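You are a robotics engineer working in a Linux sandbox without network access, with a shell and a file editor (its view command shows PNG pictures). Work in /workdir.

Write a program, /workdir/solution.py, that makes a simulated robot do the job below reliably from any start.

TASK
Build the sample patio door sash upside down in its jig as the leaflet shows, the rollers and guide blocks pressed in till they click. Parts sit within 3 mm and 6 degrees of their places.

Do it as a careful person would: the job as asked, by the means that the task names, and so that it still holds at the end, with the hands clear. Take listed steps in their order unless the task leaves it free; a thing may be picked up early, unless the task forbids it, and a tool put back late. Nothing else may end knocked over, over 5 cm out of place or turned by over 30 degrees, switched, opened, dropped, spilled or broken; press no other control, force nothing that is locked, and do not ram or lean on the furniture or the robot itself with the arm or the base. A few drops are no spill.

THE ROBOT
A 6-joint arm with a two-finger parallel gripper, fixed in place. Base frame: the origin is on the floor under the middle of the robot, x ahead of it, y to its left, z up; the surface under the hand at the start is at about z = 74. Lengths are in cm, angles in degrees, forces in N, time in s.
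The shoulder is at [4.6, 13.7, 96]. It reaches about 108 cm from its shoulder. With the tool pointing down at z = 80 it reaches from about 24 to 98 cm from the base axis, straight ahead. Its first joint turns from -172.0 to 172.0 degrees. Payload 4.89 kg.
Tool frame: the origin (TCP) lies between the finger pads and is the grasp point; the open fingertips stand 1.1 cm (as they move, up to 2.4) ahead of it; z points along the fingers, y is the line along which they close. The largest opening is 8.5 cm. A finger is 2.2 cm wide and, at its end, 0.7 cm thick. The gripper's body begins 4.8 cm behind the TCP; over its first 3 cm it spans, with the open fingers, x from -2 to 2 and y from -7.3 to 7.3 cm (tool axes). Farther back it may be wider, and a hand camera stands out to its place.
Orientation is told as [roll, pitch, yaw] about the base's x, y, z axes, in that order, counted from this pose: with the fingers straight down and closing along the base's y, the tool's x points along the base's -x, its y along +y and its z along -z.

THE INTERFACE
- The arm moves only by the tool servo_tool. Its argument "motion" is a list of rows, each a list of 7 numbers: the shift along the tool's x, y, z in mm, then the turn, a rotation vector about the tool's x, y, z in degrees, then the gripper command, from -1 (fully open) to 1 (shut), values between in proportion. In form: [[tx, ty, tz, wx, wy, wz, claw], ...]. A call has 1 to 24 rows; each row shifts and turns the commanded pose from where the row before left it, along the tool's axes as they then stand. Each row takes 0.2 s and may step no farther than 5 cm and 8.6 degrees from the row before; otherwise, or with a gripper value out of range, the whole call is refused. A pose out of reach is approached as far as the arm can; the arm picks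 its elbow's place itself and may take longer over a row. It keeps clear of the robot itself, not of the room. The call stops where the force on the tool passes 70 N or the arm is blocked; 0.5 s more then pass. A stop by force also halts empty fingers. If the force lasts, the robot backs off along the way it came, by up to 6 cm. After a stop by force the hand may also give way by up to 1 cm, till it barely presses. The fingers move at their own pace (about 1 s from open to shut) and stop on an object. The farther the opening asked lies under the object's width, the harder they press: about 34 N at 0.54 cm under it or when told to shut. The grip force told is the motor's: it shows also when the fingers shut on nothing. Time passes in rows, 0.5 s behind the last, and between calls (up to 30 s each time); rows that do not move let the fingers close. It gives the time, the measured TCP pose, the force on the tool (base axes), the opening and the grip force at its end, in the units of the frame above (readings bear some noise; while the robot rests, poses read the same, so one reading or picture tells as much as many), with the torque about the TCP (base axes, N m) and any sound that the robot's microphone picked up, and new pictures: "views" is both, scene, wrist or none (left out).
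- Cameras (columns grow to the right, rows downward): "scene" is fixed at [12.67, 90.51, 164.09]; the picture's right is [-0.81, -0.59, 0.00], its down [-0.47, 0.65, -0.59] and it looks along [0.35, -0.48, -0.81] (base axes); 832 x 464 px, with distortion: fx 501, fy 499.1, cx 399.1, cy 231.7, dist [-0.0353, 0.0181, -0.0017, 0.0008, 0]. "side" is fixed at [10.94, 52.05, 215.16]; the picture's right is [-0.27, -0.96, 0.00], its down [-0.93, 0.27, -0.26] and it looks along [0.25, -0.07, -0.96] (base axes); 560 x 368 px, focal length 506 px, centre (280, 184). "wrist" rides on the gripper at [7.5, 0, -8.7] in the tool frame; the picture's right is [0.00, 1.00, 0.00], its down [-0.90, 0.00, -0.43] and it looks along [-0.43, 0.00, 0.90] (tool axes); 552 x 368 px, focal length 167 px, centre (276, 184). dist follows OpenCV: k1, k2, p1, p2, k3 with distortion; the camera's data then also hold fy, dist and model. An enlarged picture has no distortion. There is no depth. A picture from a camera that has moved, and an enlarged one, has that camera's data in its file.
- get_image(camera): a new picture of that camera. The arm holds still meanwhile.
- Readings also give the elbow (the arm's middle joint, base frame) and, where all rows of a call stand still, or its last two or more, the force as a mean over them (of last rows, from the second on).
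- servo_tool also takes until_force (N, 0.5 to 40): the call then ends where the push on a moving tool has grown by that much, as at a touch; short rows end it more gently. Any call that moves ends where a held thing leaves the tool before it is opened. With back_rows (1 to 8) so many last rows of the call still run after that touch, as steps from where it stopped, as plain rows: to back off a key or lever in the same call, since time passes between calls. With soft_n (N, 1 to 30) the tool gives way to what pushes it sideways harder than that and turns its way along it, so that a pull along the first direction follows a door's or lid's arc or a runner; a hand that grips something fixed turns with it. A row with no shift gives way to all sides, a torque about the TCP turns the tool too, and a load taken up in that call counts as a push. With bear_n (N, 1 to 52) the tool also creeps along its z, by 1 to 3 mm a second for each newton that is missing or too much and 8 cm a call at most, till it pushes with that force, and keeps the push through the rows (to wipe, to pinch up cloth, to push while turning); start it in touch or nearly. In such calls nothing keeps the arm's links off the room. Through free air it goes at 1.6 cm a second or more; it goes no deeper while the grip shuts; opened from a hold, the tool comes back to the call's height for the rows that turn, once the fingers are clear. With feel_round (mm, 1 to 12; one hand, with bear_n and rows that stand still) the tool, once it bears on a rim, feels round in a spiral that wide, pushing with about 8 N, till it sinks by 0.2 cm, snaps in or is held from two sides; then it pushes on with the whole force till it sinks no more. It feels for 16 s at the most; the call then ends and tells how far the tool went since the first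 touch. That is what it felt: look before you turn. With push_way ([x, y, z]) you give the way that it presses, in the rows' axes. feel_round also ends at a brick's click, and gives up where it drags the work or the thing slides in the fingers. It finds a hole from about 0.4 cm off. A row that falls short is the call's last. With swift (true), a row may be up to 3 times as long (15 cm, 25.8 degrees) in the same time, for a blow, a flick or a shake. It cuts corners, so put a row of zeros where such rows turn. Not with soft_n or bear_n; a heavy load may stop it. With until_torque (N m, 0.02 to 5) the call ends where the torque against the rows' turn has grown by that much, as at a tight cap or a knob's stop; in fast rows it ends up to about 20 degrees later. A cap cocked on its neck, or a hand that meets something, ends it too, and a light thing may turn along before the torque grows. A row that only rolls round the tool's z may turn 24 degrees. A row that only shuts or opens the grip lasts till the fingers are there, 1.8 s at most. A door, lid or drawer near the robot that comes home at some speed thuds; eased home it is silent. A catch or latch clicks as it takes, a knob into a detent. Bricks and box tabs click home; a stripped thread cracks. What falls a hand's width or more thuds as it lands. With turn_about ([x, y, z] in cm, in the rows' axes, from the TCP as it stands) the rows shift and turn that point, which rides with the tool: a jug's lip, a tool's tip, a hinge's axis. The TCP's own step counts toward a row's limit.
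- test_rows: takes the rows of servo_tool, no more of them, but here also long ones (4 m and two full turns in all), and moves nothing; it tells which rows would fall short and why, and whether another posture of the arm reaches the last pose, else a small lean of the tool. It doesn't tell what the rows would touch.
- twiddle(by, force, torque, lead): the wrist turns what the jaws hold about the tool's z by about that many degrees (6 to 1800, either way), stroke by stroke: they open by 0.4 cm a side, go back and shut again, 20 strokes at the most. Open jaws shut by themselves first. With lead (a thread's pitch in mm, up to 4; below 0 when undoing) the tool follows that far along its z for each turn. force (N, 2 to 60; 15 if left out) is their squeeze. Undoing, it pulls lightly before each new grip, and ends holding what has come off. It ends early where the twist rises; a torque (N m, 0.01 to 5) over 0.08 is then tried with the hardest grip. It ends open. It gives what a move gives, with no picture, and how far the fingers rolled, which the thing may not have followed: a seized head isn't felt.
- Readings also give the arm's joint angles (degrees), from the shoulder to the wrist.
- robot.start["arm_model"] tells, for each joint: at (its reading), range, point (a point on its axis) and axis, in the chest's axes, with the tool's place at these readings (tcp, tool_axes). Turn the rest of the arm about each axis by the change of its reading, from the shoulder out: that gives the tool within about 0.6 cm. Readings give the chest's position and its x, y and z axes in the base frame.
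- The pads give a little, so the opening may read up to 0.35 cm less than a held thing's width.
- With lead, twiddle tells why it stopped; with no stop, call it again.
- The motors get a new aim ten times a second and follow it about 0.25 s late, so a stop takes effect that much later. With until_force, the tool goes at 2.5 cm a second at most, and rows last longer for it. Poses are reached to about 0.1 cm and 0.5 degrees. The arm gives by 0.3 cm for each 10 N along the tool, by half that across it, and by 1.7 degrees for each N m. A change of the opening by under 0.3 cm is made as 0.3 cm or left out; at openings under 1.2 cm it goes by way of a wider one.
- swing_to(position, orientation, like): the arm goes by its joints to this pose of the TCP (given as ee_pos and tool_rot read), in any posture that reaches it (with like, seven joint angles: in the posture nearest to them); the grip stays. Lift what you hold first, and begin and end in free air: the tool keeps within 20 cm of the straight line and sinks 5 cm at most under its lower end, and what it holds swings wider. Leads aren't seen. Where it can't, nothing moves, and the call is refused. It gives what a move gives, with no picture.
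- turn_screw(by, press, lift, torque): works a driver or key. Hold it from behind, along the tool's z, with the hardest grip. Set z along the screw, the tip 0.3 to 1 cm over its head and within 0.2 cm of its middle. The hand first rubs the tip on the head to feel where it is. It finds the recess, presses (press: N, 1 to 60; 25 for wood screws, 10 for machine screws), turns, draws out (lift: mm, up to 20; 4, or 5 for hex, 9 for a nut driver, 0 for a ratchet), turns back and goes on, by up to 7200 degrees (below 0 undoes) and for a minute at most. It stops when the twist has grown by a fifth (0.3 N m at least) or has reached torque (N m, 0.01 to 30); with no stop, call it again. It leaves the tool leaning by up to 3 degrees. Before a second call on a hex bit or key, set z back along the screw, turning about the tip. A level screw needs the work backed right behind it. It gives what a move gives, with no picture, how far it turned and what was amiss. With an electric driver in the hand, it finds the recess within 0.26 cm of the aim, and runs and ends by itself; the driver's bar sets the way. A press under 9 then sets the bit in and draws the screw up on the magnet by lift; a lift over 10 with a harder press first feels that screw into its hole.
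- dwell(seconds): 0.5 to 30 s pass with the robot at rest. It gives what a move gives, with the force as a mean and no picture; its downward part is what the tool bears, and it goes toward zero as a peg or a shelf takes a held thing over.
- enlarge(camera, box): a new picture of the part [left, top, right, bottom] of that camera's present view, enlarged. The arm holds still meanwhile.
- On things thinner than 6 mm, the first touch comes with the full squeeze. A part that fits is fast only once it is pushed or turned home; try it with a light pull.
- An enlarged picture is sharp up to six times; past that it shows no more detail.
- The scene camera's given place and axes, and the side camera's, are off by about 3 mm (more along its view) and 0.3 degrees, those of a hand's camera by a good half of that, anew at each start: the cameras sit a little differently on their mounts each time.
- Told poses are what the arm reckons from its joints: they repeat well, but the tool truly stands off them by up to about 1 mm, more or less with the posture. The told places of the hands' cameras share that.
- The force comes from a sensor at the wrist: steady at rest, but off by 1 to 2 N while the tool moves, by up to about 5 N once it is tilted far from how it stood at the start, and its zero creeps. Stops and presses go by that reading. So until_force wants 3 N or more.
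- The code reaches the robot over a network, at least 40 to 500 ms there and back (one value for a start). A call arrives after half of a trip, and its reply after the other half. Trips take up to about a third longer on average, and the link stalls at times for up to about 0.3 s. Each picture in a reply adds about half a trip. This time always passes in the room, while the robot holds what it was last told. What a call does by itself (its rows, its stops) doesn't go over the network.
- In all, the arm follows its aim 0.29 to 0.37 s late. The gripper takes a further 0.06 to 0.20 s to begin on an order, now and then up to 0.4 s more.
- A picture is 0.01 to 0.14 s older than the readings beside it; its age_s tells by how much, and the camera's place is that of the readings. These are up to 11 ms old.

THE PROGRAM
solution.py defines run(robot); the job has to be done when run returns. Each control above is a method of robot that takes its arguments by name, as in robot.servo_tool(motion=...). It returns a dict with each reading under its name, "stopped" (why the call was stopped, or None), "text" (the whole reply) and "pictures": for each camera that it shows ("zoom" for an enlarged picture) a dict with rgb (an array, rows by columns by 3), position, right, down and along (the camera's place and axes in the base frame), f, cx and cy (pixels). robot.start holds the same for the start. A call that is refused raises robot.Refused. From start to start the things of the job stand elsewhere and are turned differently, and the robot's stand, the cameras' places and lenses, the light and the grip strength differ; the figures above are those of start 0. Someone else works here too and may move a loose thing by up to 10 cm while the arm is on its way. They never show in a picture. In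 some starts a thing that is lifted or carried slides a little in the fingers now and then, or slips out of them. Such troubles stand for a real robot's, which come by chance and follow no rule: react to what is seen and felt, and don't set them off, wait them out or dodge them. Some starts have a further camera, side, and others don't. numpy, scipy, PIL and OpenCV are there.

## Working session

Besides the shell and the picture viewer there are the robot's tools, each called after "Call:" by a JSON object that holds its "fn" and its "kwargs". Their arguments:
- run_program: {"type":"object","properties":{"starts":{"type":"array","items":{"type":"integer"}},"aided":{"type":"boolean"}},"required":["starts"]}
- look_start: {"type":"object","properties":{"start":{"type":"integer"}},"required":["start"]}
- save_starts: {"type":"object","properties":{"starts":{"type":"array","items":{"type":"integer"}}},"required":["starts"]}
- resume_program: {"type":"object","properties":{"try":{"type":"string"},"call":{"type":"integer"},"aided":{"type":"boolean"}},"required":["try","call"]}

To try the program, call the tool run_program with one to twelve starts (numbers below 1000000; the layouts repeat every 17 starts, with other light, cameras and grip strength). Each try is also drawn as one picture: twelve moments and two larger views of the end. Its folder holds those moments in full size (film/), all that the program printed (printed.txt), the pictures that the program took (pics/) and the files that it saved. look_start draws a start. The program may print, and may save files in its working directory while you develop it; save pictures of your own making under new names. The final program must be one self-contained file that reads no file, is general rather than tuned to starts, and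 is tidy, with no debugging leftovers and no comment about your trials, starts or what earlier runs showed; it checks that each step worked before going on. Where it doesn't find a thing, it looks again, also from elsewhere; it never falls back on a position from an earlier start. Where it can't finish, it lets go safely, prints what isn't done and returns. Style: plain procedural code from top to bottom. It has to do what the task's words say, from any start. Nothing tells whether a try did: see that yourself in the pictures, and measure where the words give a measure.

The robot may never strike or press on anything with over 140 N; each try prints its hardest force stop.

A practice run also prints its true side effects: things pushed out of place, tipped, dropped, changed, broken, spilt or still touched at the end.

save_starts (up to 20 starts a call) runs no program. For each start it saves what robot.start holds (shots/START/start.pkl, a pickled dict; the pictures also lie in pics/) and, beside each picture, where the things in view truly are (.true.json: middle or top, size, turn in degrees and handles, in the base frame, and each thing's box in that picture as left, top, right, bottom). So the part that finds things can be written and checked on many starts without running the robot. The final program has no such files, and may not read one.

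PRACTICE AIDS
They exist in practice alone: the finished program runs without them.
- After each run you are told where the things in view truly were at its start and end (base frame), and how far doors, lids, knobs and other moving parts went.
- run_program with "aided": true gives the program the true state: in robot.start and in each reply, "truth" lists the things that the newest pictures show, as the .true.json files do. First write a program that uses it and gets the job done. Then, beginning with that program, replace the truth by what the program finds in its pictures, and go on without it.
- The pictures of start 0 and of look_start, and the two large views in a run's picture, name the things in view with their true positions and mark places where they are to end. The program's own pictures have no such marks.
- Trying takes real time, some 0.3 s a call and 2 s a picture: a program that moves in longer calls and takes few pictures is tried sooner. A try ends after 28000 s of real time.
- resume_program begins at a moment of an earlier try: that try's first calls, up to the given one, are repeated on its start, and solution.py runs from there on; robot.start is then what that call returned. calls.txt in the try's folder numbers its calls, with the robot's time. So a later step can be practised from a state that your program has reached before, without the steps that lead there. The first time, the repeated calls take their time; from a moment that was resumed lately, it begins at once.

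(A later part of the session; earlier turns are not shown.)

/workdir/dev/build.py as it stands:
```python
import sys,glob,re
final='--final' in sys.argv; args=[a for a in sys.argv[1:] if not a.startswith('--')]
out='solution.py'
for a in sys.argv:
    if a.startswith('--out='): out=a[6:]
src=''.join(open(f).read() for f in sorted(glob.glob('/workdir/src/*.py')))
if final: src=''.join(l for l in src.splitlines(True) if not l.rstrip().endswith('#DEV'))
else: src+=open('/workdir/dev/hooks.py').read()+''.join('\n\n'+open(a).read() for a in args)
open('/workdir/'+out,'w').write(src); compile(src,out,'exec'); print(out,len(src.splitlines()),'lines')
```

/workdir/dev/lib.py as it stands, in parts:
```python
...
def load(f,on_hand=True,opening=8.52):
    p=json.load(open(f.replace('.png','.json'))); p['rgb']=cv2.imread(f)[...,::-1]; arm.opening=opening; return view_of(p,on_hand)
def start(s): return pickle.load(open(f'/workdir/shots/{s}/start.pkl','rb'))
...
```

View /workdir/runs/053_start116/film.png

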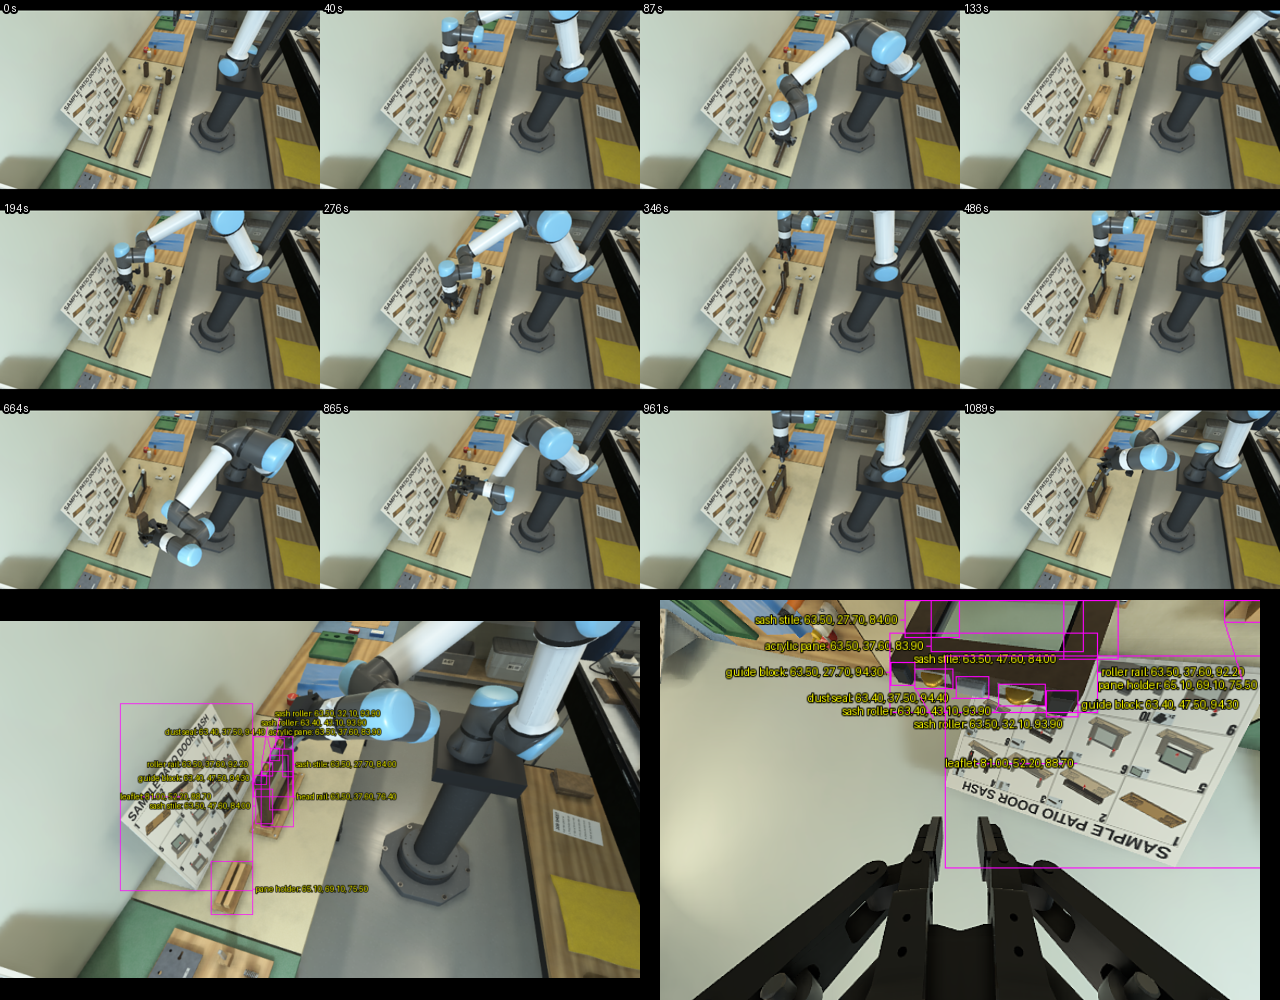

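```bash
cd /workdir; for d in runs/04[12]_*; do echo $(basename $d) $(grep -E 'PRESS (first|second) (roller|guide)' $d/o.txt | sed -e 's/  */ /g' | awk '{k=$3" "$4; if($NF=="True"||$NF=="False"){last[k]=$(NF-2)"N:"$NF} else if(!(k in last)) last[k]="7N-only"} END{for(k in last) printf "%s ", last[k]}') heard: $(grep -o 'heard: .*' $d/o.txt | sort | uniq -c | tr '\n' ' ' | sed -e 's/  */ /g' -e 's/heard: //g' | cut -c1-100); done
```

```text
041_start81 20N:True 20N:True 20N:True 20N:True heard: 4 snap KEYS [('heard', 'snap')]
041_start82 20N:True 20N:True 20N:True 20N:True heard: 4 snap KEYS [('heard', 'snap')]
041_start83 20N:True 20N:True 20N:True 20N:True heard: 4 snap KEYS [('heard', 'snap')]
041_start84 20N:True 20N:True 20N:True 20N:True heard: 4 snap KEYS [('heard', 'snap')]
041_start85 20N:True 20N:True 20N:True 20N:True heard: 4 snap KEYS [('heard', 'snap')]
041_start86 20N:True 20N:True 20N:True 20N:True heard: 4 snap KEYS [('heard', 'snap')]
041_start87 20N:True 20N:True 20N:True 20N:True heard: 4 snap KEYS [('heard', 'snap')] 1 thud
041_start88 20N:True 20N:True 20N:True 20N:True heard: 4 snap KEYS [('heard', 'snap')]
041_start89 20N:True 20N:True 20N:True 20N:True heard: 4 snap KEYS [('heard', 'snap')]
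041_start90 20N:True 20N:True 20N:True 20N:True heard: 4 snap KEYS [('heard', 'snap')]
041_start91 20N:True 20N:True 20N:True 20N:True heard: 4 snap KEYS [('heard', 'snap')]
041_start92 20N:True 20N:True 20N:True 20N:True heard: 4 snap KEYS [('heard', 'snap')] 1 thud
042_start100 20N:True 20N:True 20N:True 20N:True heard: 4 snap KEYS [('heard', 'snap')]
042_start101 20N:True 20N:True 20N:True 20N:True heard: 4 snap KEYS [('heard', 'snap')]
042_start102 20N:True 20N:True 20N:True 20N:True heard: 4 snap KEYS [('heard', 'snap')]
042_start103 20N:True 20N:True 20N:True 20N:True heard: 4 snap KEYS [('heard', 'snap')]
042_start104 20N:True 20N:True 20N:True 20N:True heard: 4 snap KEYS [('heard', 'snap')]
042_start93 20N:True 20N:True 20N:True heard: 3 snap KEYS [('heard', 'snap')] 1 thud 1 thud, thud, thud
042_start94 20N:True 20N:True 20N:True 20N:True heard: 4 snap KEYS [('heard', 'snap')]
042_start95 20N:True 20N:True 20N:True 20N:True heard: 4 snap KEYS [('heard', 'snap')]
042_start96 20N:True 20N:True 20N:True 20N:True heard: 4 snap KEYS [('heard', 'snap')]
042_start97 20N:True 20N:True 20N:True 20N:True heard: 4 snap KEYS [('heard', 'snap')]
042_start98 20N:True 20N:True 20N:True 20N:True heard: 4 snap KEYS [('heard', 'snap')]
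042_start99 20N:True 20N:True 20N:True 20N:True heard: 4 snap KEYS [('heard', 'snap')]
```

```bash
cd /workdir; cat dev/hooks.py; python3 -m pyflakes solution.py 2>&1 | head; awk 'length>140' solution.py | wc -l; grep -nE 'start [0-9]|trial run|DEV|debug|TODO|open\(' solution.py | head
```

```text
import time as _time, warnings; warnings.filterwarnings("ignore", "Gimbal")
np.set_printoptions(precision=2, suppress=True, linewidth=200)
_log = Record(f=None, t0=_time.process_time())
def note(*a):
    if _log.f is None: _log.f = open('o.txt', 'w', buffering=1)
    print('[%.0f]' % (_time.process_time() - _log.t0), *[('%.2f' % v if isinstance(v, float) else v) for v in a], file=_log.f)
def brief(r):
    ex = [l for l in r['text'].split('\n') if l.split(':')[0] not in ('time','ee_pos','tool_rot','ft_force','torque','gripper_width','gripper_force','joint angles','elbow','chest position','chest axes','mean force',"joints allow a turn about the tool's z of") and not l.startswith('stopped')]
    return 't%s %s %s F%s w%s %s %s' % (r['time'], r['ee_pos'], r['tool_rot'], r['ft_force'], r['gripper_width'], (r['stopped'] or '')[:90], ' '.join(ex) + (' KEYS %s' % [(k, r[k]) for k in r if k not in ('text','pictures','truth') and 'snap' in str(r[k])] if 'snap' in r['text'] else ''))
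def show(T):
    return '%s %s' % (np.round(T[:3, 3], 2), np.round(Rotation.from_matrix(T[:3, :3]).as_euler('xyz', degrees=True), 1))
def keep(name, obj):
    import pickle; pickle.dump(obj, open(name + '.pkl', 'wb'))
_TN={'head rail':'head rail','corner peg':'corner peg','stile':'sash stile','pane':'acrylic pane','roller rail':'roller rail','dust seal':'dust seal','roller':'sash roller','guide block':'guide block','pane holder':'pane holder'}
def versus(thing, pose):
    c = [t for t in (getattr(world, 'truth', None) or []) if t['name'] == _TN.get(thing.kind.name)]
    if not c: return ''
    t = min(c, key=lambda t: norm(t['centre'] - pose[:3, 3]))
    return 'ERR %s yaw %.1f/%s tilt %.1f/%s' % (np.round(pose[:3, 3] - t['centre'], 2), np.degrees(np.arctan2(pose[1, 0], pose[0, 0])), t['yaw'], np.degrees(np.arccos(min(1, abs(pose[2, 2])))), t['tilt'])
class Counted:
    def __init__(s, r, n=0): s.r = r; s.n = n; s.start = r.start; s.Refused = r.Refused
    def __getattr__(s, k):
        f = getattr(s.r, k)
        def g(**a):
            s.n += 1; out = f(**a)
            if isinstance(out, dict) and out.get('truth'): world.truth = out['truth']
            return out
        return g
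def _kinds(): return {k.name: k for k in (HEAD_RAIL, ROLLER_RAIL, PEG, STILE, PANE, ROLLER, GUIDE, SEAL, JIG, HOLDER, LEAFLET)}
def dump(tag):
    import pickle
    K = {id(k): n for n, k in _kinds().items()}; K.update({id(s): i for i, s in enumerate(STEPS)})
    class P(pickle.Pickler):
        def persistent_id(s, o):
            if isinstance(o, Record) and id(o) in K: return K[id(o)]
            if isinstance(o, np.ndarray) and o.size > 50000: return 'z' + ' '.join(map(str, o.shape))
    P(open('s_%03d.pkl' % robot.n, 'wb')).dump((vars(arm), vars(world), robot.n)); note('DUMP', robot.n, tag)
def restore(path):
    import pickle
    class U(pickle.Unpickler):
        def persistent_load(s, n): return STEPS[n] if isinstance(n, int) else np.zeros((368, 552, 3), 'f4') if n == 'none' else np.zeros(list(map(int, n[1:].split())), 'f4') if n[0] == 'z' else _kinds()[n]
    a, w, n = U(open(path, 'rb')).load(); vars(arm).update(a); vars(world).update(w)
    for kind, _ in STOCK[2:]: kind.grips = grips_of(kind)
    world.leaflet = [t for t in world.things if t.kind is LEAFLET][0]; vars(world).setdefault('failed_grips', []); vars(world).setdefault('by_edge', False); vars(arm).setdefault('down', np.array([0,0,1.]))
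    return n
def off(t):
    c = [u for u in (getattr(world, 'truth', None) or []) if u['name'] == _TN.get(t.kind.name)]
    return c and t.kind is not HOLDER and 0.4 < min(norm(u['centre'] - t.pose[:3, 3]) for u in c) < 6
def resume(the_robot, path):
    global robot
    robot = Counted(the_robot, restore(path))
python3.13: No module named pyflakes
3
```

```bash
cd /workdir; python3 - <<'E'
import pickle,glob,numpy as np,re,ast,collections
for f in sorted(glob.glob('shots/*/start.pkl'),key=lambda s:int(s.split('/')[1]))[:40:2]:
    s=pickle.load(open(f,'rb'))
    m=s['arm_model']
    if f.endswith('/0/start.pkl'): print(s.keys()); print(str(m)[:900])
    print(f.split('/')[1], s['ee_pos'], [s[k] for k in s if 'chest' in k][:1], list(s['pictures']), np.round(s['pictures']['scene']['position']))
src=open('solution.py').read(); t=ast.parse(src)
names=collections.Counter(re.findall(r'[A-Za-z_]\w*',src))
for n in ast.walk(t):
    if isinstance(n,ast.FunctionDef) and names[n.name]<2: print('unused',n.name)
    if isinstance(n,ast.Name) and isinstance(n.ctx,ast.Store) and names[n.id]<2: print('unused var',n.id,n.lineno)
for n in ast.walk(t):
    if isinstance(n,ast.FunctionDef):
        st={x.id for x in ast.walk(n) if isinstance(x,ast.Name) and isinstance(x.ctx,ast.Store)}|{a.arg for a in n.args.args}
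        ld={x.id for x in ast.walk(n) if isinstance(x,ast.Name) and isinstance(x.ctx,ast.Load)}
        if st-ld-{'_'}: print(n.name, st-ld-{'_'})
E
awk 'length>140{print FILENAME": "FNR": "length}' solution.py
```

```text
dict_keys(['stopped', 'text', 'time', 'ee_pos', 'tool_rot', 'ft_force', 'torque', 'gripper_width', 'gripper_force', 'joint angles', 'elbow', 'chest position', 'chest axes', 'pictures', 'arm_model'])
{'at': [5.92, 8.27, 0.0, 93.03, 101.42, 90.17, 5.59], 'range': [[-170.0, 170.0], [-95.0, 112.0], [0.0, 0.0], [2.0, 164.0], [-66.0, 273.0], [-170.0, 170.0], [-175.0, 175.0]], 'point': [[6.0, 0.0, 0.0], [4.58, 13.73, 0.0], [4.58, 13.73, 0.0], [12.01, 1.33, 42.06], [50.24, 5.29, 34.38], [48.93, 17.92, 34.38], [58.91, 18.92, 24.4]], 'axis': [[0.0, 0.0, 1.0], [-0.1031, 0.9947, 0.0], [0.0, 0.0, 0.0], [-0.1031, 0.9947, 0.0], [0.1031, -0.9947, 0.0], [-0.9947, -0.1031, -0.0021], [0.0024, -0.0027, -1.0]], 'slides': [False, False, False, False, False, False, False], 'tcp': [58.94, 18.89, 10.19], 'tool_axes': [[-1.0, -0.0056, -0.0024], [-0.0056, 1.0, -0.0027], [0.0024, -0.0027, -1.0]]}
0 [58.96, 18.88, 106.2] [[-0.01, 0.01, 96.0]] ['scene', 'wrist', 'side'] [ 13.  91. 164.]
2 [42.55, 37.7, 106.85] [[0.01, -0.02, 95.99]] ['scene', 'wrist', 'side'] [ 19.  97. 147.]
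4 [34.92, 26.43, 108.87] [[0.01, 0.01, 96.0]] ['scene', 'wrist', 'side'] [ 36.  92. 159.]
6 [11.7, 51.78, 105.1] [[0.0, 0.0, 96.0]] ['scene', 'wrist', 'side'] [ 19. -19. 154.]
8 [34.07, 42.82, 99.6] [[-0.01, -0.0, 95.99]] ['scene', 'wrist', 'side'] [ 46. 111. 150.]
10 [53.68, 16.04, 98.67] [[-0.0, 0.02, 96.01]] ['scene', 'wrist', 'side'] [ 29. 110. 141.]
12 [43.6, 30.69, 106.14] [[0.02, -0.01, 95.99]] ['scene', 'wrist', 'side'] [ 10. 115. 177.]
14 [54.17, 3.99, 105.07] [[0.0, 0.0, 96.0]] ['scene', 'wrist', 'side'] [ 30.  85. 165.]
16 [55.99, 2.4, 105.68] [[0.01, -0.01, 96.01]] ['scene', 'wrist', 'side'] [ 21.  80. 167.]
unused run
calibrate {'fits'}
solution.py: 704: 143
solution.py: 1344: 147
solution.py: 1372: 143
```

```bash
cd /workdir; python3 dev/build.py
```

```text
solution.py 2021 lines
```

Call:
{"fn": "run_program", "kwargs": {"starts": [117,118,119,120,121,122,123,124,125,126,127,128], "aided": true}}

```text
start 117: the program ran to its end; ended at 748 s after 392 calls; force stops 0; side effects: none; picture: runs/054_start117/film.png
truly, at the start (base frame, cm): head rail middle [64.6, 53.3, 75.6], turned -86.0 degrees; corner peg middle [67.5, 36.8, 76.5], turned -174.0 degrees; corner peg middle [70.7, 62.5, 76.5], turned 157.0 degrees; corner peg middle [72.9, 71.9, 76.5], turned 4.0 degrees; corner peg middle [69.8, 44.6, 76.5], turned 144.0 degrees; sash stile middle [98.7, 2.3, 80.0], turned -154.0 degrees; sash stile middle [69.1, 28.3, 80.0], turned -130.0 degrees; acrylic pane middle [83.1, 61.0, 81.5], turned -98.0 degrees; roller rail middle [63.6, 24.1, 76.2], turned -91.0 degrees; dust seal middle [90.9, 28.3, 75.2], turned -1.0 degrees; sash roller middle [69.1, 9.2, 74.7], turned -102.0 degrees; guide block middle [68.8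, -0.1, 75.1], turned -17.0 degrees; sash roller middle [91.7, 8.4, 74.7], turned -79.0 degrees; guide block middle [71.2, 16.5, 75.1], turned -34.0 degrees
truly, at the end (base frame, cm): head rail middle [78.5, 32.6, 76.4], turned -90.0 degrees; corner peg middle [78.4, 22.7, 89.9], turned 89.0 degrees; corner peg middle [78.5, 42.4, 77.9], turned 180.0 degrees; corner peg middle [78.6, 42.5, 89.9], turned -1.0 degrees; corner peg middle [78.4, 22.7, 77.9], turned 91.0 degrees; sash stile middle [78.6, 42.4, 84.0], turned -90.0 degrees; sash stile middle [78.4, 22.7, 84.0], turned 91.0 degrees; acrylic pane middle [78.5, 32.6, 83.9], turned -90.0 degrees; roller rail middle [78.5, 32.6, 92.2], turned -91.0 degrees; dust seal middle [78.5, 32.6, 94.4], turned -90.0 degrees; sash roller middle [78.6, 38.1, 93.9], turned 89.0 degrees; guide block middle [78.3, 22.7, 94.3], turned -2.0 degrees; sash roller middle [78.4, 27.1, 93.9], turned 90.0 degrees; guide block middle [78.6, 42.5, 94.3], turned -3.0 degrees; leaflet middle [97.9, 52.5, 88.7], turned -90.0 degrees; pane holder middle [83.3, 61.0, 75.5], turned -98.0 degrees
The sash is built.

start 118: the program ran to its end; ended at 644 s after 352 calls; force stops 0; side effects: none; picture: runs/054_start118/film.png
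truly, at the start (base frame, cm): head rail middle [51.9, 63.6, 75.6], turned 104.0 degrees; corner peg middle [60.3, 67.7, 76.5], turned -102.0 degrees; corner peg middle [69.2, 41.5, 76.5], turned -139.0 degrees; corner peg middle [60.6, 59.8, 76.5], turned 71.0 degrees; corner peg middle [59.1, 78.0, 76.5], turned -80.0 degrees; sash stile middle [56.1, 34.4, 80.0], turned 160.0 degrees; sash stile middle [74.1, -0.1, 80.0], turned -86.0 degrees; acrylic pane middle [69.1, 65.2, 81.5], turned -93.0 degrees; roller rail middle [48.1, 30.3, 76.2], turned -93.0 degrees; dust seal middle [67.5, 10.2, 75.2], turned 110.0 degrees; sash roller middle [50.3, 13.2, 74.7], turned 8.0 degrees; guide block middle [74.3, 22.2, 75.1], turned 100.0 degrees; sash roller middle [61.6, 5.4, 74.7], turned 40.0 degrees; guide block middle [79.1, 24.7, 75.1], turned 9.0 degrees; pane holder middle [69.4, 65.2, 75.5], turned -93.0 degrees; leaflet middle [82.2, 54.4, 88.7], turned -94.0 degrees
truly, at the end (base frame, cm): head rail middle [63.5, 37.5, 76.4], turned 90.0 degrees; corner peg middle [63.5, 47.5, 77.9], turned -90.0 degrees; corner peg middle [63.6, 27.7, 77.9], turned -180.0 degrees; corner peg middle [63.6, 27.6, 89.9], turned 90.0 degrees; corner peg middle [63.5, 47.4, 89.9], turned -90.0 degrees; sash stile middle [63.6, 27.6, 84.0], turned 90.0 degrees; sash stile middle [63.5, 47.5, 84.0], turned -90.0 degrees; acrylic pane middle [63.5, 37.5, 83.9], turned -90.0 degrees; roller rail middle [63.6, 37.5, 92.2], turned -90.0 degrees; dust seal middle [63.6, 37.5, 94.4], turned 90.0 degrees; sash roller middle [63.6, 32.0, 93.9], turned 90.0 degrees; guide block middle [63.6, 27.6, 94.3], turned 90.0 degrees; sash roller middle [63.6, 43.0, 93.9], turned 90.0 degrees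; guide block middle [63.6, 47.4, 94.3], turned -1.0 degrees; leaflet middle [82.2, 54.4, 88.7], turned -94.0 degrees; pane holder middle [69.4, 65.2, 75.5], turned -93.0 degrees
The sash is built.

start 119: the program ran to its end; ended at 758 s after 377 calls; force stops 0; side effects: none; picture: runs/054_start119/film.png
truly, at the start (base frame, cm): head rail middle [46.0, 69.7, 75.6], turned -92.0 degrees; corner peg middle [51.1, 71.7, 76.5], turned 2.0 degrees; corner peg middle [50.3, 53.8, 76.5], turned 32.0 degrees; corner peg middle [41.0, 56.9, 76.5], turned -129.0 degrees; corner peg middle [64.7, 80.7, 76.5], turned 114.0 degrees; sash stile middle [62.5, 19.0, 80.0], turned -43.0 degrees; sash stile middle [67.4, 34.1, 80.0], turned 73.0 degrees; acrylic pane middle [57.2, 67.4, 81.5], turned -90.0 degrees; roller rail middle [43.3, 39.2, 76.2], turned -97.0 degrees; dust seal middle [43.3, 3.6, 75.2], turned -63.0 degrees; sash roller middle [48.5, 21.9, 74.7], turned -135.0 degrees; guide block middle [64.1, 24.6, 75.1], turned 112.0 degrees; sash roller middle [78.2, 35.8, 74.7], turned -90.0 degrees; guide block middle [49.2, 15.1, 75.1], turned 136.0 degrees
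truly, at the end (base frame, cm): head rail middle [58.5, 42.6, 76.4], turned -90.0 degrees; corner peg middle [58.6, 32.7, 89.9], turned 0.0 degrees; corner peg middle [58.5, 52.5, 77.9], turned 0.0 degrees; corner peg middle [58.5, 32.7, 77.9], turned 180.0 degrees; corner peg middle [58.5, 52.5, 89.9], turned 0.0 degrees; sash stile middle [58.5, 52.5, 84.0], turned -90.0 degrees; sash stile middle [58.6, 32.7, 84.0], turned 90.0 degrees; acrylic pane middle [58.6, 42.7, 83.9], turned -90.0 degrees; roller rail middle [58.6, 42.6, 92.2], turned -90.0 degrees; dust seal middle [58.5, 42.6, 94.4], turned -90.0 degrees; sash roller middle [58.6, 48.1, 93.9], turned 90.0 degrees; guide block middle [58.6, 32.7, 94.3], turned 90.0 degrees; sash roller middle [58.6, 37.1, 93.9], turned 90.0 degrees; guide block middle [58.6, 52.5, 94.3], turned 180.0 degrees; leaflet middle [76.4, 61.9, 88.7], turned -90.0 degrees; pane holder middle [57.5, 67.4, 75.5], turned -90.0 degrees
The sash is built.

start 120: the program ran to its end; ended at 783 s after 367 calls; force stops 0; side effects: none; picture: runs/054_start120/film.png
truly, at the start (base frame, cm): head rail middle [50.6, 76.7, 75.6], turned 83.0 degrees; corner peg middle [45.1, 73.8, 76.5], turned -115.0 degrees; corner peg middle [57.6, 78.8, 76.5], turned 100.0 degrees; corner peg middle [45.3, 49.2, 76.5], turned -143.0 degrees; corner peg middle [53.1, 40.8, 76.5], turned 173.0 degrees; sash stile middle [50.4, 47.7, 80.0], turned 116.0 degrees; sash stile middle [70.0, 20.8, 80.0], turned 102.0 degrees; acrylic pane middle [64.1, 74.6, 81.5], turned -94.0 degrees; roller rail middle [44.1, 34.2, 76.2], turned -95.0 degrees; dust seal middle [78.2, 17.4, 75.2], turned -78.0 degrees; sash roller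 middle [49.4, 16.3, 74.7], turned 65.0 degrees; guide block middle [73.5, 36.6, 75.1], turned 131.0 degrees; sash roller middle [57.1, 17.3, 74.7], turned -7.0 degrees; guide block middle [58.2, 26.0, 75.1], turned 56.0 degrees
truly, at the end (base frame, cm): head rail middle [58.5, 47.5, 76.4], turned -90.0 degrees; corner peg middle [58.5, 57.4, 77.9], turned -90.0 degrees; corner peg middle [58.5, 37.5, 89.9], turned 90.0 degrees; corner peg middle [58.5, 57.4, 89.9], turned 180.0 degrees; corner peg middle [58.5, 37.6, 77.9], turned -180.0 degrees; sash stile middle [58.4, 37.5, 84.0], turned 90.0 degrees; sash stile middle [58.5, 57.4, 84.0], turned -90.0 degrees; acrylic pane middle [58.5, 47.5, 83.9], turned -90.0 degrees; roller rail middle [58.5, 47.4, 92.2], turned -90.0 degrees; dust seal middle [58.5, 47.4, 94.4], turned -90.0 degrees; sash roller middle [58.5, 41.9, 93.9], turned 90.0 degrees; guide block middle [58.5, 57.3, 94.3], turned 180.0 degrees; sash roller middle [58.5, 52.9, 93.9], turned 90.0 degrees; guide block middle [58.5, 37.5, 94.3], turned 90.0 degrees; leaflet middle [76.1, 64.2, 88.7], turned -91.0 degrees; pane holder middle [64.4, 74.6, 75.5], turned -94.0 degrees
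The sash is built.

start 121: the program ran to its end; ended at 1251 s after 599 calls; force stops 0; side effects: none; picture: runs/054_start121/film.png
truly, at the start (base frame, cm): head rail middle [49.1, 61.5, 75.6], turned -95.0 degrees; corner peg middle [55.1, 72.3, 76.5], turned 9.0 degrees; corner peg middle [54.2, 58.7, 76.5], turned 31.0 degrees; corner peg middle [62.9, 56.3, 76.5], turned 113.0 degrees; corner peg middle [72.2, 71.6, 76.5], turned -40.0 degrees; sash stile middle [53.8, 13.1, 80.0], turned -12.0 degrees; sash stile middle [71.7, 31.4, 80.0], turned -171.0 degrees; acrylic pane middle [70.4, 60.0, 81.5], turned -80.0 degrees; roller rail middle [51.9, 32.8, 76.2], turned -81.0 degrees; dust seal middle [59.1, -5.5, 75.2], turned -7.0 degrees; sash roller middle [79.4, 5.3, 74.7], turned 124.0 degrees; guide block middle [59.1, 3.0, 75.1], turned -162.0 degrees; sash roller middle [72.8, 25.7, 74.7], turned 7.0 degrees; guide block middle [74.1, 16.2, 75.1], turned -135.0 degrees; track brush middle [68.7, -20.3, 78.3], turned -90.0 degrees; oil bottle middle [72.0, -14.3, 78.9], turned -90.0 degrees
truly, at the end (base frame, cm): head rail middle [63.5, 32.5, 76.4], turned -90.0 degrees; corner peg middle [63.5, 22.6, 77.9], turned -90.0 degrees; corner peg middle [63.5, 42.4, 77.9], turned 0.0 degrees; corner peg middle [63.5, 42.4, 89.9], turned 0.0 degrees; corner peg middle [63.5, 22.6, 89.9], turned 0.0 degrees; sash stile middle [63.5, 42.4, 84.0], turned -88.0 degrees; sash stile middle [63.5, 22.6, 84.0], turned 90.0 degrees; acrylic pane middle [63.5, 32.6, 83.9], turned -90.0 degrees; roller rail middle [63.5, 32.5, 92.2], turned -90.0 degrees; dust seal middle [63.5, 32.5, 94.4], turned 90.0 degrees; sash roller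 middle [63.5, 38.0, 93.9], turned 90.0 degrees; guide block middle [63.4, 42.4, 94.3], turned -89.0 degrees; sash roller middle [63.5, 27.0, 93.9], turned 90.0 degrees; guide block middle [63.5, 22.6, 94.3], turned -90.0 degrees; leaflet middle [82.8, 52.5, 88.7], turned -90.0 degrees; pane holder middle [70.8, 60.1, 75.5], turned -80.0 degrees
At the head rail: the head rail slipped out of the fingers.
At the pane: the pane slipped out of the fingers.
At the pane: the pane slipped out of the fingers.
At the second upper peg: no corner peg was found.
At the second upper peg: the corner peg slipped out of the fingers.
At the roller rail: the roller rail slipped out of the fingers.
At the roller rail: the roller rail slipped out of the fingers.
The sash is built.

start 122: the program ran to its end; ended at 739 s after 357 calls; force stops 0; side effects: none; picture: runs/054_start122/film.png
truly, at the start (base frame, cm): head rail middle [58.8, 56.7, 75.6], turned 114.0 degrees; corner peg middle [70.7, 63.6, 76.5], turned -122.0 degrees; corner peg middle [71.5, 55.5, 76.5], turned 103.0 degrees; corner peg middle [83.6, 52.6, 76.5], turned -9.0 degrees; corner peg middle [53.5, 39.1, 76.5], turned -105.0 degrees; sash stile middle [68.5, 8.3, 80.0], turned 175.0 degrees; sash stile middle [69.9, 14.2, 80.0], turned -145.0 degrees; acrylic pane middle [78.6, 62.2, 81.5], turned -89.0 degrees; roller rail middle [60.2, 30.4, 76.2], turned -81.0 degrees; dust seal middle [91.7, 24.9, 75.2], turned -89.0 degrees; sash roller middle [68.9, -2.2, 74.7], turned -1.0 degrees; guide block middle [68.0, 21.8, 75.1], turned -170.0 degrees; sash roller middle [81.0, 12.1, 74.7], turned -113.0 degrees; guide block middle [59.9, 16.0, 75.1], turned -91.0 degrees
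truly, at the end (base frame, cm): head rail middle [73.5, 32.6, 76.4], turned 90.0 degrees; corner peg middle [73.5, 22.7, 89.9], turned -90.0 degrees; corner peg middle [73.5, 42.5, 77.9], turned 90.0 degrees; corner peg middle [73.6, 42.5, 89.9], turned -90.0 degrees; corner peg middle [73.5, 22.7, 77.9], turned -180.0 degrees; sash stile middle [73.5, 22.7, 84.0], turned 90.0 degrees; sash stile middle [73.6, 42.5, 84.0], turned -90.0 degrees; acrylic pane middle [73.5, 32.5, 83.9], turned -90.0 degrees; roller rail middle [73.6, 32.6, 92.2], turned -90.0 degrees; dust seal middle [73.6, 32.6, 94.4], turned -90.0 degrees; sash roller middle [73.6, 27.1, 93.9], turned 90.0 degrees; guide block middle [73.6, 42.5, 94.3], turned 179.0 degrees; sash roller middle [73.6, 38.1, 93.9], turned 89.0 degrees; guide block middle [73.6, 22.7, 94.3], turned -90.0 degrees; leaflet middle [93.0, 52.7, 88.7], turned -89.0 degrees; pane holder middle [78.9, 62.2, 75.5], turned -89.0 degrees
The sash is built.

start 123: the program ran to its end; ended at 756 s after 381 calls; force stops 0; side effects: none; picture: runs/054_start123/film.png
truly, at the start (base frame, cm): head rail middle [49.0, 65.0, 75.6], turned -90.0 degrees; corner peg middle [54.5, 54.0, 76.5], turned 97.0 degrees; corner peg middle [49.0, 44.4, 76.5], turned 99.0 degrees; corner peg middle [54.2, 49.5, 76.5], turned 150.0 degrees; corner peg middle [53.0, 66.3, 76.5], turned -58.0 degrees; sash stile middle [54.5, 0.3, 80.0], turned -97.0 degrees; sash stile middle [62.5, 11.9, 80.0], turned 66.0 degrees; acrylic pane middle [67.5, 68.9, 81.5], turned -92.0 degrees; roller rail middle [52.2, 30.0, 76.2], turned -77.0 degrees; dust seal middle [76.3, 20.0, 75.2], turned -165.0 degrees; sash roller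 middle [64.5, 19.1, 74.7], turned -144.0 degrees; guide block middle [53.6, 11.9, 75.1], turned -152.0 degrees; sash roller middle [47.6, 12.6, 74.7], turned 57.0 degrees; guide block middle [80.9, 25.0, 75.1], turned -139.0 degrees; oil bottle middle [72.0, -9.3, 78.9], turned -90.0 degrees; track brush middle [68.7, -15.3, 78.3], turned -90.0 degrees
truly, at the end (base frame, cm): head rail middle [63.5, 37.5, 76.4], turned -90.0 degrees; corner peg middle [63.5, 47.4, 77.9], turned 90.0 degrees; corner peg middle [63.6, 27.6, 77.9], turned 90.0 degrees; corner peg middle [63.6, 47.4, 89.9], turned -180.0 degrees; corner peg middle [63.6, 27.6, 89.9], turned -90.0 degrees; sash stile middle [63.6, 47.4, 84.0], turned -90.0 degrees; sash stile middle [63.6, 27.6, 84.0], turned 90.0 degrees; acrylic pane middle [63.6, 37.5, 83.9], turned -90.0 degrees; roller rail middle [63.6, 37.5, 92.2], turned -90.0 degrees; dust seal middle [63.5, 37.5, 94.4], turned -90.0 degrees; sash roller middle [63.5, 43.0, 93.9], turned 91.0 degrees; guide block middle [63.5, 47.4, 94.3], turned 180.0 degrees; sash roller middle [63.6, 32.0, 93.9], turned 90.0 degrees; guide block middle [63.6, 27.6, 94.3], turned -90.0 degrees; leaflet middle [81.9, 53.6, 88.7], turned -95.0 degrees
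The sash is built.

start 124: the program ran to its end; ended at 737 s after 356 calls; force stops 0; side effects: none; picture: runs/054_start124/film.png
truly, at the start (base frame, cm): head rail middle [61.8, 73.2, 75.6], turned -101.0 degrees; corner peg middle [55.5, 82.4, 76.5], turned 109.0 degrees; corner peg middle [81.6, 46.6, 76.5], turned -62.0 degrees; corner peg middle [65.9, 47.6, 76.5], turned 75.0 degrees; corner peg middle [69.5, 73.8, 76.5], turned 47.0 degrees; sash stile middle [89.2, 27.3, 80.0], turned 130.0 degrees; sash stile middle [77.2, 28.9, 80.0], turned 128.0 degrees; acrylic pane middle [78.9, 72.7, 81.5], turned -115.0 degrees; roller rail middle [60.5, 44.8, 76.2], turned -96.0 degrees; dust seal middle [81.8, 39.4, 75.2], turned -156.0 degrees; sash roller middle [68.0, 13.0, 74.7], turned 34.0 degrees; guide block middle [66.2, 21.9, 75.1], turned -43.0 degrees; sash roller middle [59.2, 26.3, 74.7], turned 113.0 degrees; guide block middle [73.8, 20.9, 75.1], turned 26.0 degrees
truly, at the end (base frame, cm): head rail middle [73.5, 47.5, 76.4], turned -90.0 degrees; corner peg middle [73.6, 57.4, 89.9], turned 90.0 degrees; corner peg middle [73.5, 37.6, 77.9], turned -90.0 degrees; corner peg middle [73.5, 57.4, 77.9], turned 0.0 degrees; corner peg middle [73.6, 37.6, 89.9], turned 90.0 degrees; sash stile middle [73.5, 57.4, 84.0], turned -90.0 degrees; sash stile middle [73.5, 37.6, 84.0], turned 91.0 degrees; acrylic pane middle [73.5, 47.5, 83.9], turned -90.0 degrees; roller rail middle [73.6, 47.5, 92.2], turned -90.0 degrees; dust seal middle [73.6, 47.5, 94.4], turned -90.0 degrees; sash roller middle [73.6, 42.0, 93.9], turned 90.0 degrees; guide block middle [73.6, 57.4, 94.3], turned 0.0 degrees; sash roller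 middle [73.6, 53.0, 93.9], turned 90.0 degrees; guide block middle [73.6, 37.6, 94.3], turned 0.0 degrees; leaflet middle [93.1, 66.9, 88.7], turned -89.0 degrees; pane holder middle [79.1, 72.6, 75.5], turned -115.0 degrees
The sash is built.

start 125: the program ran to its end; ended at 1288 s after 673 calls; force stops 0; side effects: none; picture: runs/054_start125/film.png
truly, at the start (base frame, cm): head rail middle [47.5, 74.9, 75.6], turned -84.0 degrees; corner peg middle [47.1, 60.1, 76.5], turned -117.0 degrees; corner peg middle [40.4, 77.6, 76.5], turned -114.0 degrees; corner peg middle [64.4, 59.2, 76.5], turned -169.0 degrees; corner peg middle [40.9, 42.3, 76.5], turned -74.0 degrees; sash stile middle [46.9, 9.2, 80.0], turned -61.0 degrees; sash stile middle [51.9, 31.1, 80.0], turned -68.0 degrees; acrylic pane middle [56.5, 67.0, 81.5], turned -70.0 degrees; roller rail middle [40.7, 58.0, 76.2], turned 83.0 degrees; dust seal middle [63.8, 9.3, 75.2], turned -57.0 degrees; sash roller middle [56.3, 19.7, 74.7], turned 113.0 degrees; guide block middle [65.9, 26.6, 75.1], turned -149.0 degrees; sash roller middle [69.3, 19.8, 74.7], turned -93.0 degrees; guide block middle [72.4, 34.5, 75.1], turned -122.0 degrees
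truly, at the end (base frame, cm): head rail middle [58.5, 42.5, 76.4], turned -90.0 degrees; corner peg middle [58.4, 32.6, 77.9], turned -90.0 degrees; corner peg middle [58.5, 52.3, 89.9], turned -91.0 degrees; corner peg middle [58.4, 32.5, 89.9], turned 90.0 degrees; corner peg middle [58.5, 52.4, 77.9], turned -91.0 degrees; sash stile middle [58.5, 52.3, 84.0], turned -90.0 degrees; sash stile middle [58.4, 32.6, 84.0], turned 90.0 degrees; acrylic pane middle [58.5, 42.4, 83.9], turned -90.0 degrees; roller rail middle [58.4, 42.4, 92.2], turned 89.0 degrees; dust seal middle [63.8, 9.3, 75.2], turned -57.0 degrees; sash roller middle [58.4, 36.9, 93.9], turned 90.0 degrees; guide block middle [65.9, 26.6, 75.1], turned -149.0 degrees; sash roller middle [53.2, 39.7, 75.8], turned 92.0 degrees; guide block middle [72.4, 34.5, 75.1], turned -122.0 degrees; leaflet middle [76.0, 62.3, 88.7], turned -93.0 degrees; pane holder middle [56.8, 67.1, 75.5], turned -70.0 degrees
At the second lower peg: the corner peg slipped out of the fingers.
At the second roller: the roller slipped out of the fingers.
At the second roller: no roller was found.
At the second roller: the roller slipped out of the fingers.
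At the second roller: the roller is not where it was.
At the second roller: no roller was found.
At the second roller: no roller was found.
At the second roller: no roller was found.
At the second roller: no roller was found.
Stopped: the second roller could not be brought to its place
Not done: second roller, first guide block, second guide block, dust seal

start 126: the program ran to its end; ended at 775 s after 412 calls; force stops 0; side effects: none; picture: runs/054_start126/film.png
truly, at the start (base frame, cm): head rail middle [50.1, 59.4, 75.6], turned -87.0 degrees; corner peg middle [55.9, 55.6, 76.5], turned -33.0 degrees; corner peg middle [55.6, 64.6, 76.5], turned 164.0 degrees; corner peg middle [55.6, 38.6, 76.5], turned -144.0 degrees; corner peg middle [54.3, 43.8, 76.5], turned 27.0 degrees; sash stile middle [48.3, 21.2, 80.0], turned 82.0 degrees; sash stile middle [47.8, 4.9, 80.0], turned 86.0 degrees; acrylic pane middle [68.7, 60.0, 81.5], turned -90.0 degrees; roller rail middle [54.2, 21.8, 76.2], turned -86.0 degrees; dust seal middle [67.1, -4.7, 75.2], turned 165.0 degrees; sash roller middle [47.5, 14.9, 74.7], turned -167.0 degrees; guide block middle [76.5, 17.8, 75.1], turned 139.0 degrees; sash roller middle [70.0, 7.9, 74.7], turned 115.0 degrees; guide block middle [72.0, 15.9, 75.1], turned 159.0 degrees
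truly, at the end (base frame, cm): head rail middle [63.5, 32.6, 76.4], turned -90.0 degrees; corner peg middle [63.6, 22.7, 89.9], turned -90.0 degrees; corner peg middle [63.6, 42.6, 89.9], turned -180.0 degrees; corner peg middle [63.6, 22.7, 77.9], turned 180.0 degrees; corner peg middle [63.6, 42.5, 77.9], turned 0.0 degrees; sash stile middle [63.6, 22.7, 84.0], turned 90.0 degrees; sash stile middle [63.6, 42.6, 84.0], turned -90.0 degrees; acrylic pane middle [63.6, 32.6, 83.9], turned -90.0 degrees; roller rail middle [63.6, 32.6, 92.2], turned -90.0 degrees; dust seal middle [63.6, 32.7, 94.4], turned -90.0 degrees; sash roller middle [63.6, 27.1, 93.9], turned -90.0 degrees; guide block middle [63.6, 22.7, 94.3], turned -179.0 degrees; sash roller middle [63.6, 38.1, 93.9], turned 90.0 degrees; guide block middle [63.5, 42.5, 94.3], turned -179.0 degrees; leaflet middle [81.7, 53.0, 88.7], turned -94.0 degrees; pane holder middle [69.0, 60.0, 75.5], turned -90.0 degrees
At the first roller: the roller slipped out of the fingers.
The sash is built.

start 127: the program ran to its end; ended at 1073 s after 550 calls; force stops 0; side effects: none; picture: runs/054_start127/film.png
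truly, at the start (base frame, cm): head rail middle [64.2, 58.8, 75.6], turned -92.0 degrees; corner peg middle [68.7, 72.0, 76.5], turned -116.0 degrees; corner peg middle [56.0, 59.4, 76.5], turned -29.0 degrees; corner peg middle [81.2, 48.7, 76.5], turned -17.0 degrees; corner peg middle [77.4, 73.8, 76.5], turned 136.0 degrees; sash stile middle [86.1, 25.0, 80.0], turned 151.0 degrees; sash stile middle [74.9, 9.8, 80.0], turned -147.0 degrees; acrylic pane middle [75.8, 62.3, 81.5], turned -99.0 degrees; roller rail middle [62.5, 34.2, 76.2], turned -103.0 degrees; dust seal middle [58.0, 19.3, 75.2], turned -143.0 degrees; sash roller middle [84.7, 3.1, 74.7], turned 137.0 degrees; guide block middle [87.4, 13.0, 75.1], turned 103.0 degrees; sash roller middle [80.6, 17.7, 74.7], turned 109.0 degrees; guide block middle [57.0, 13.6, 75.1], turned -40.0 degrees
truly, at the end (base frame, cm): head rail middle [73.5, 37.5, 76.4], turned -90.0 degrees; corner peg middle [73.4, 27.5, 89.9], turned -90.0 degrees; corner peg middle [73.5, 47.4, 77.9], turned -90.0 degrees; corner peg middle [73.5, 27.5, 77.9], turned 0.0 degrees; corner peg middle [73.5, 47.4, 89.9], turned 180.0 degrees; sash stile middle [73.5, 47.4, 84.0], turned -90.0 degrees; sash stile middle [73.4, 27.5, 84.0], turned 90.0 degrees; acrylic pane middle [73.5, 37.5, 83.9], turned -90.0 degrees; roller rail middle [73.4, 37.4, 92.2], turned -90.0 degrees; dust seal middle [73.4, 37.4, 94.4], turned -91.0 degrees; sash roller middle [73.5, 42.9, 93.9], turned 90.0 degrees; guide block middle [73.4, 27.5, 94.3], turned 89.0 degrees; sash roller middle [73.4, 31.9, 93.9], turned 90.0 degrees; guide block middle [73.5, 47.3, 94.3], turned 0.0 degrees; leaflet middle [92.1, 58.7, 88.7], turned -91.0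 degrees; pane holder middle [76.1, 62.3, 75.5], turned -99.0 degrees
At the head rail: the head rail slipped out of the fingers.
At the first roller: the roller is not where it was.
At the second roller: the roller slipped out of the fingers.
At the second roller: the roller slipped out of the fingers.
At the second roller: the roller slipped out of the fingers.
At the second roller: the roller slipped out of the fingers.
The sash is built.

start 128: the program ran to its end; ended at 827 s after 467 calls; force stops 0; side effects: none; picture: runs/054_start128/film.png
truly, at the start (base frame, cm): head rail middle [48.4, 43.7, 75.6], turned 90.0 degrees; corner peg middle [58.9, 60.5, 76.5], turned -52.0 degrees; corner peg middle [55.2, 70.6, 76.5], turned 152.0 degrees; corner peg middle [49.4, 74.1, 76.5], turned 155.0 degrees; corner peg middle [54.2, 63.8, 76.5], turned 54.0 degrees; sash stile middle [69.4, 22.1, 80.0], turned -55.0 degrees; sash stile middle [66.3, 10.9, 80.0], turned -177.0 degrees; acrylic pane middle [66.0, 64.1, 81.5], turned -97.0 degrees; roller rail middle [53.6, 40.1, 76.2], turned -88.0 degrees; dust seal middle [76.6, 8.0, 75.2], turned -166.0 degrees; sash roller middle [56.0, 18.3, 74.7], turned -135.0 degrees; guide block middle [74.1, 14.4, 75.1], turned 105.0 degrees; sash roller middle [78.1, 26.3, 74.7], turned -130.0 degrees; guide block middle [53.7, 11.2, 75.1], turned 37.0 degrees
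truly, at the end (base frame, cm): head rail middle [63.5, 37.6, 76.4], turned 90.0 degrees; corner peg middle [63.6, 27.7, 89.9], turned -90.0 degrees; corner peg middle [63.6, 47.5, 89.9], turned 90.0 degrees; corner peg middle [63.6, 27.6, 77.9], turned 90.0 degrees; corner peg middle [63.6, 47.4, 77.9], turned 0.0 degrees; sash stile middle [63.6, 47.4, 84.0], turned -90.0 degrees; sash stile middle [63.6, 27.6, 84.0], turned 91.0 degrees; acrylic pane middle [63.5, 37.6, 83.9], turned -90.0 degrees; roller rail middle [63.6, 37.6, 92.2], turned -90.0 degrees; dust seal middle [75.9, -7.0, 74.7], turned -79.0 degrees; sash roller middle [63.6, 32.1, 93.9], turned 89.0 degrees; guide block middle [63.6, 27.7, 94.3], turned 90.0 degrees; sash roller middle [63.6, 43.1, 93.9], turned 90.0 degrees; guide block middle [63.7, 47.5, 94.3], turned 90.0 degrees
At the dust seal: the dust seal slipped out of the fingers.
At the dust seal: no dust seal was found.
At the dust seal: no dust seal was found.
At the dust seal: there is no way to take the dust seal.
At the dust seal: there is no way to take the dust seal.
At the dust seal: there is no way to take the dust seal.
At the dust seal: there is no way to take the dust seal.
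At the dust seal: there is no way to take the dust seal.
Stopped: the dust seal could not be brought to its place
Not done: dust seal
```

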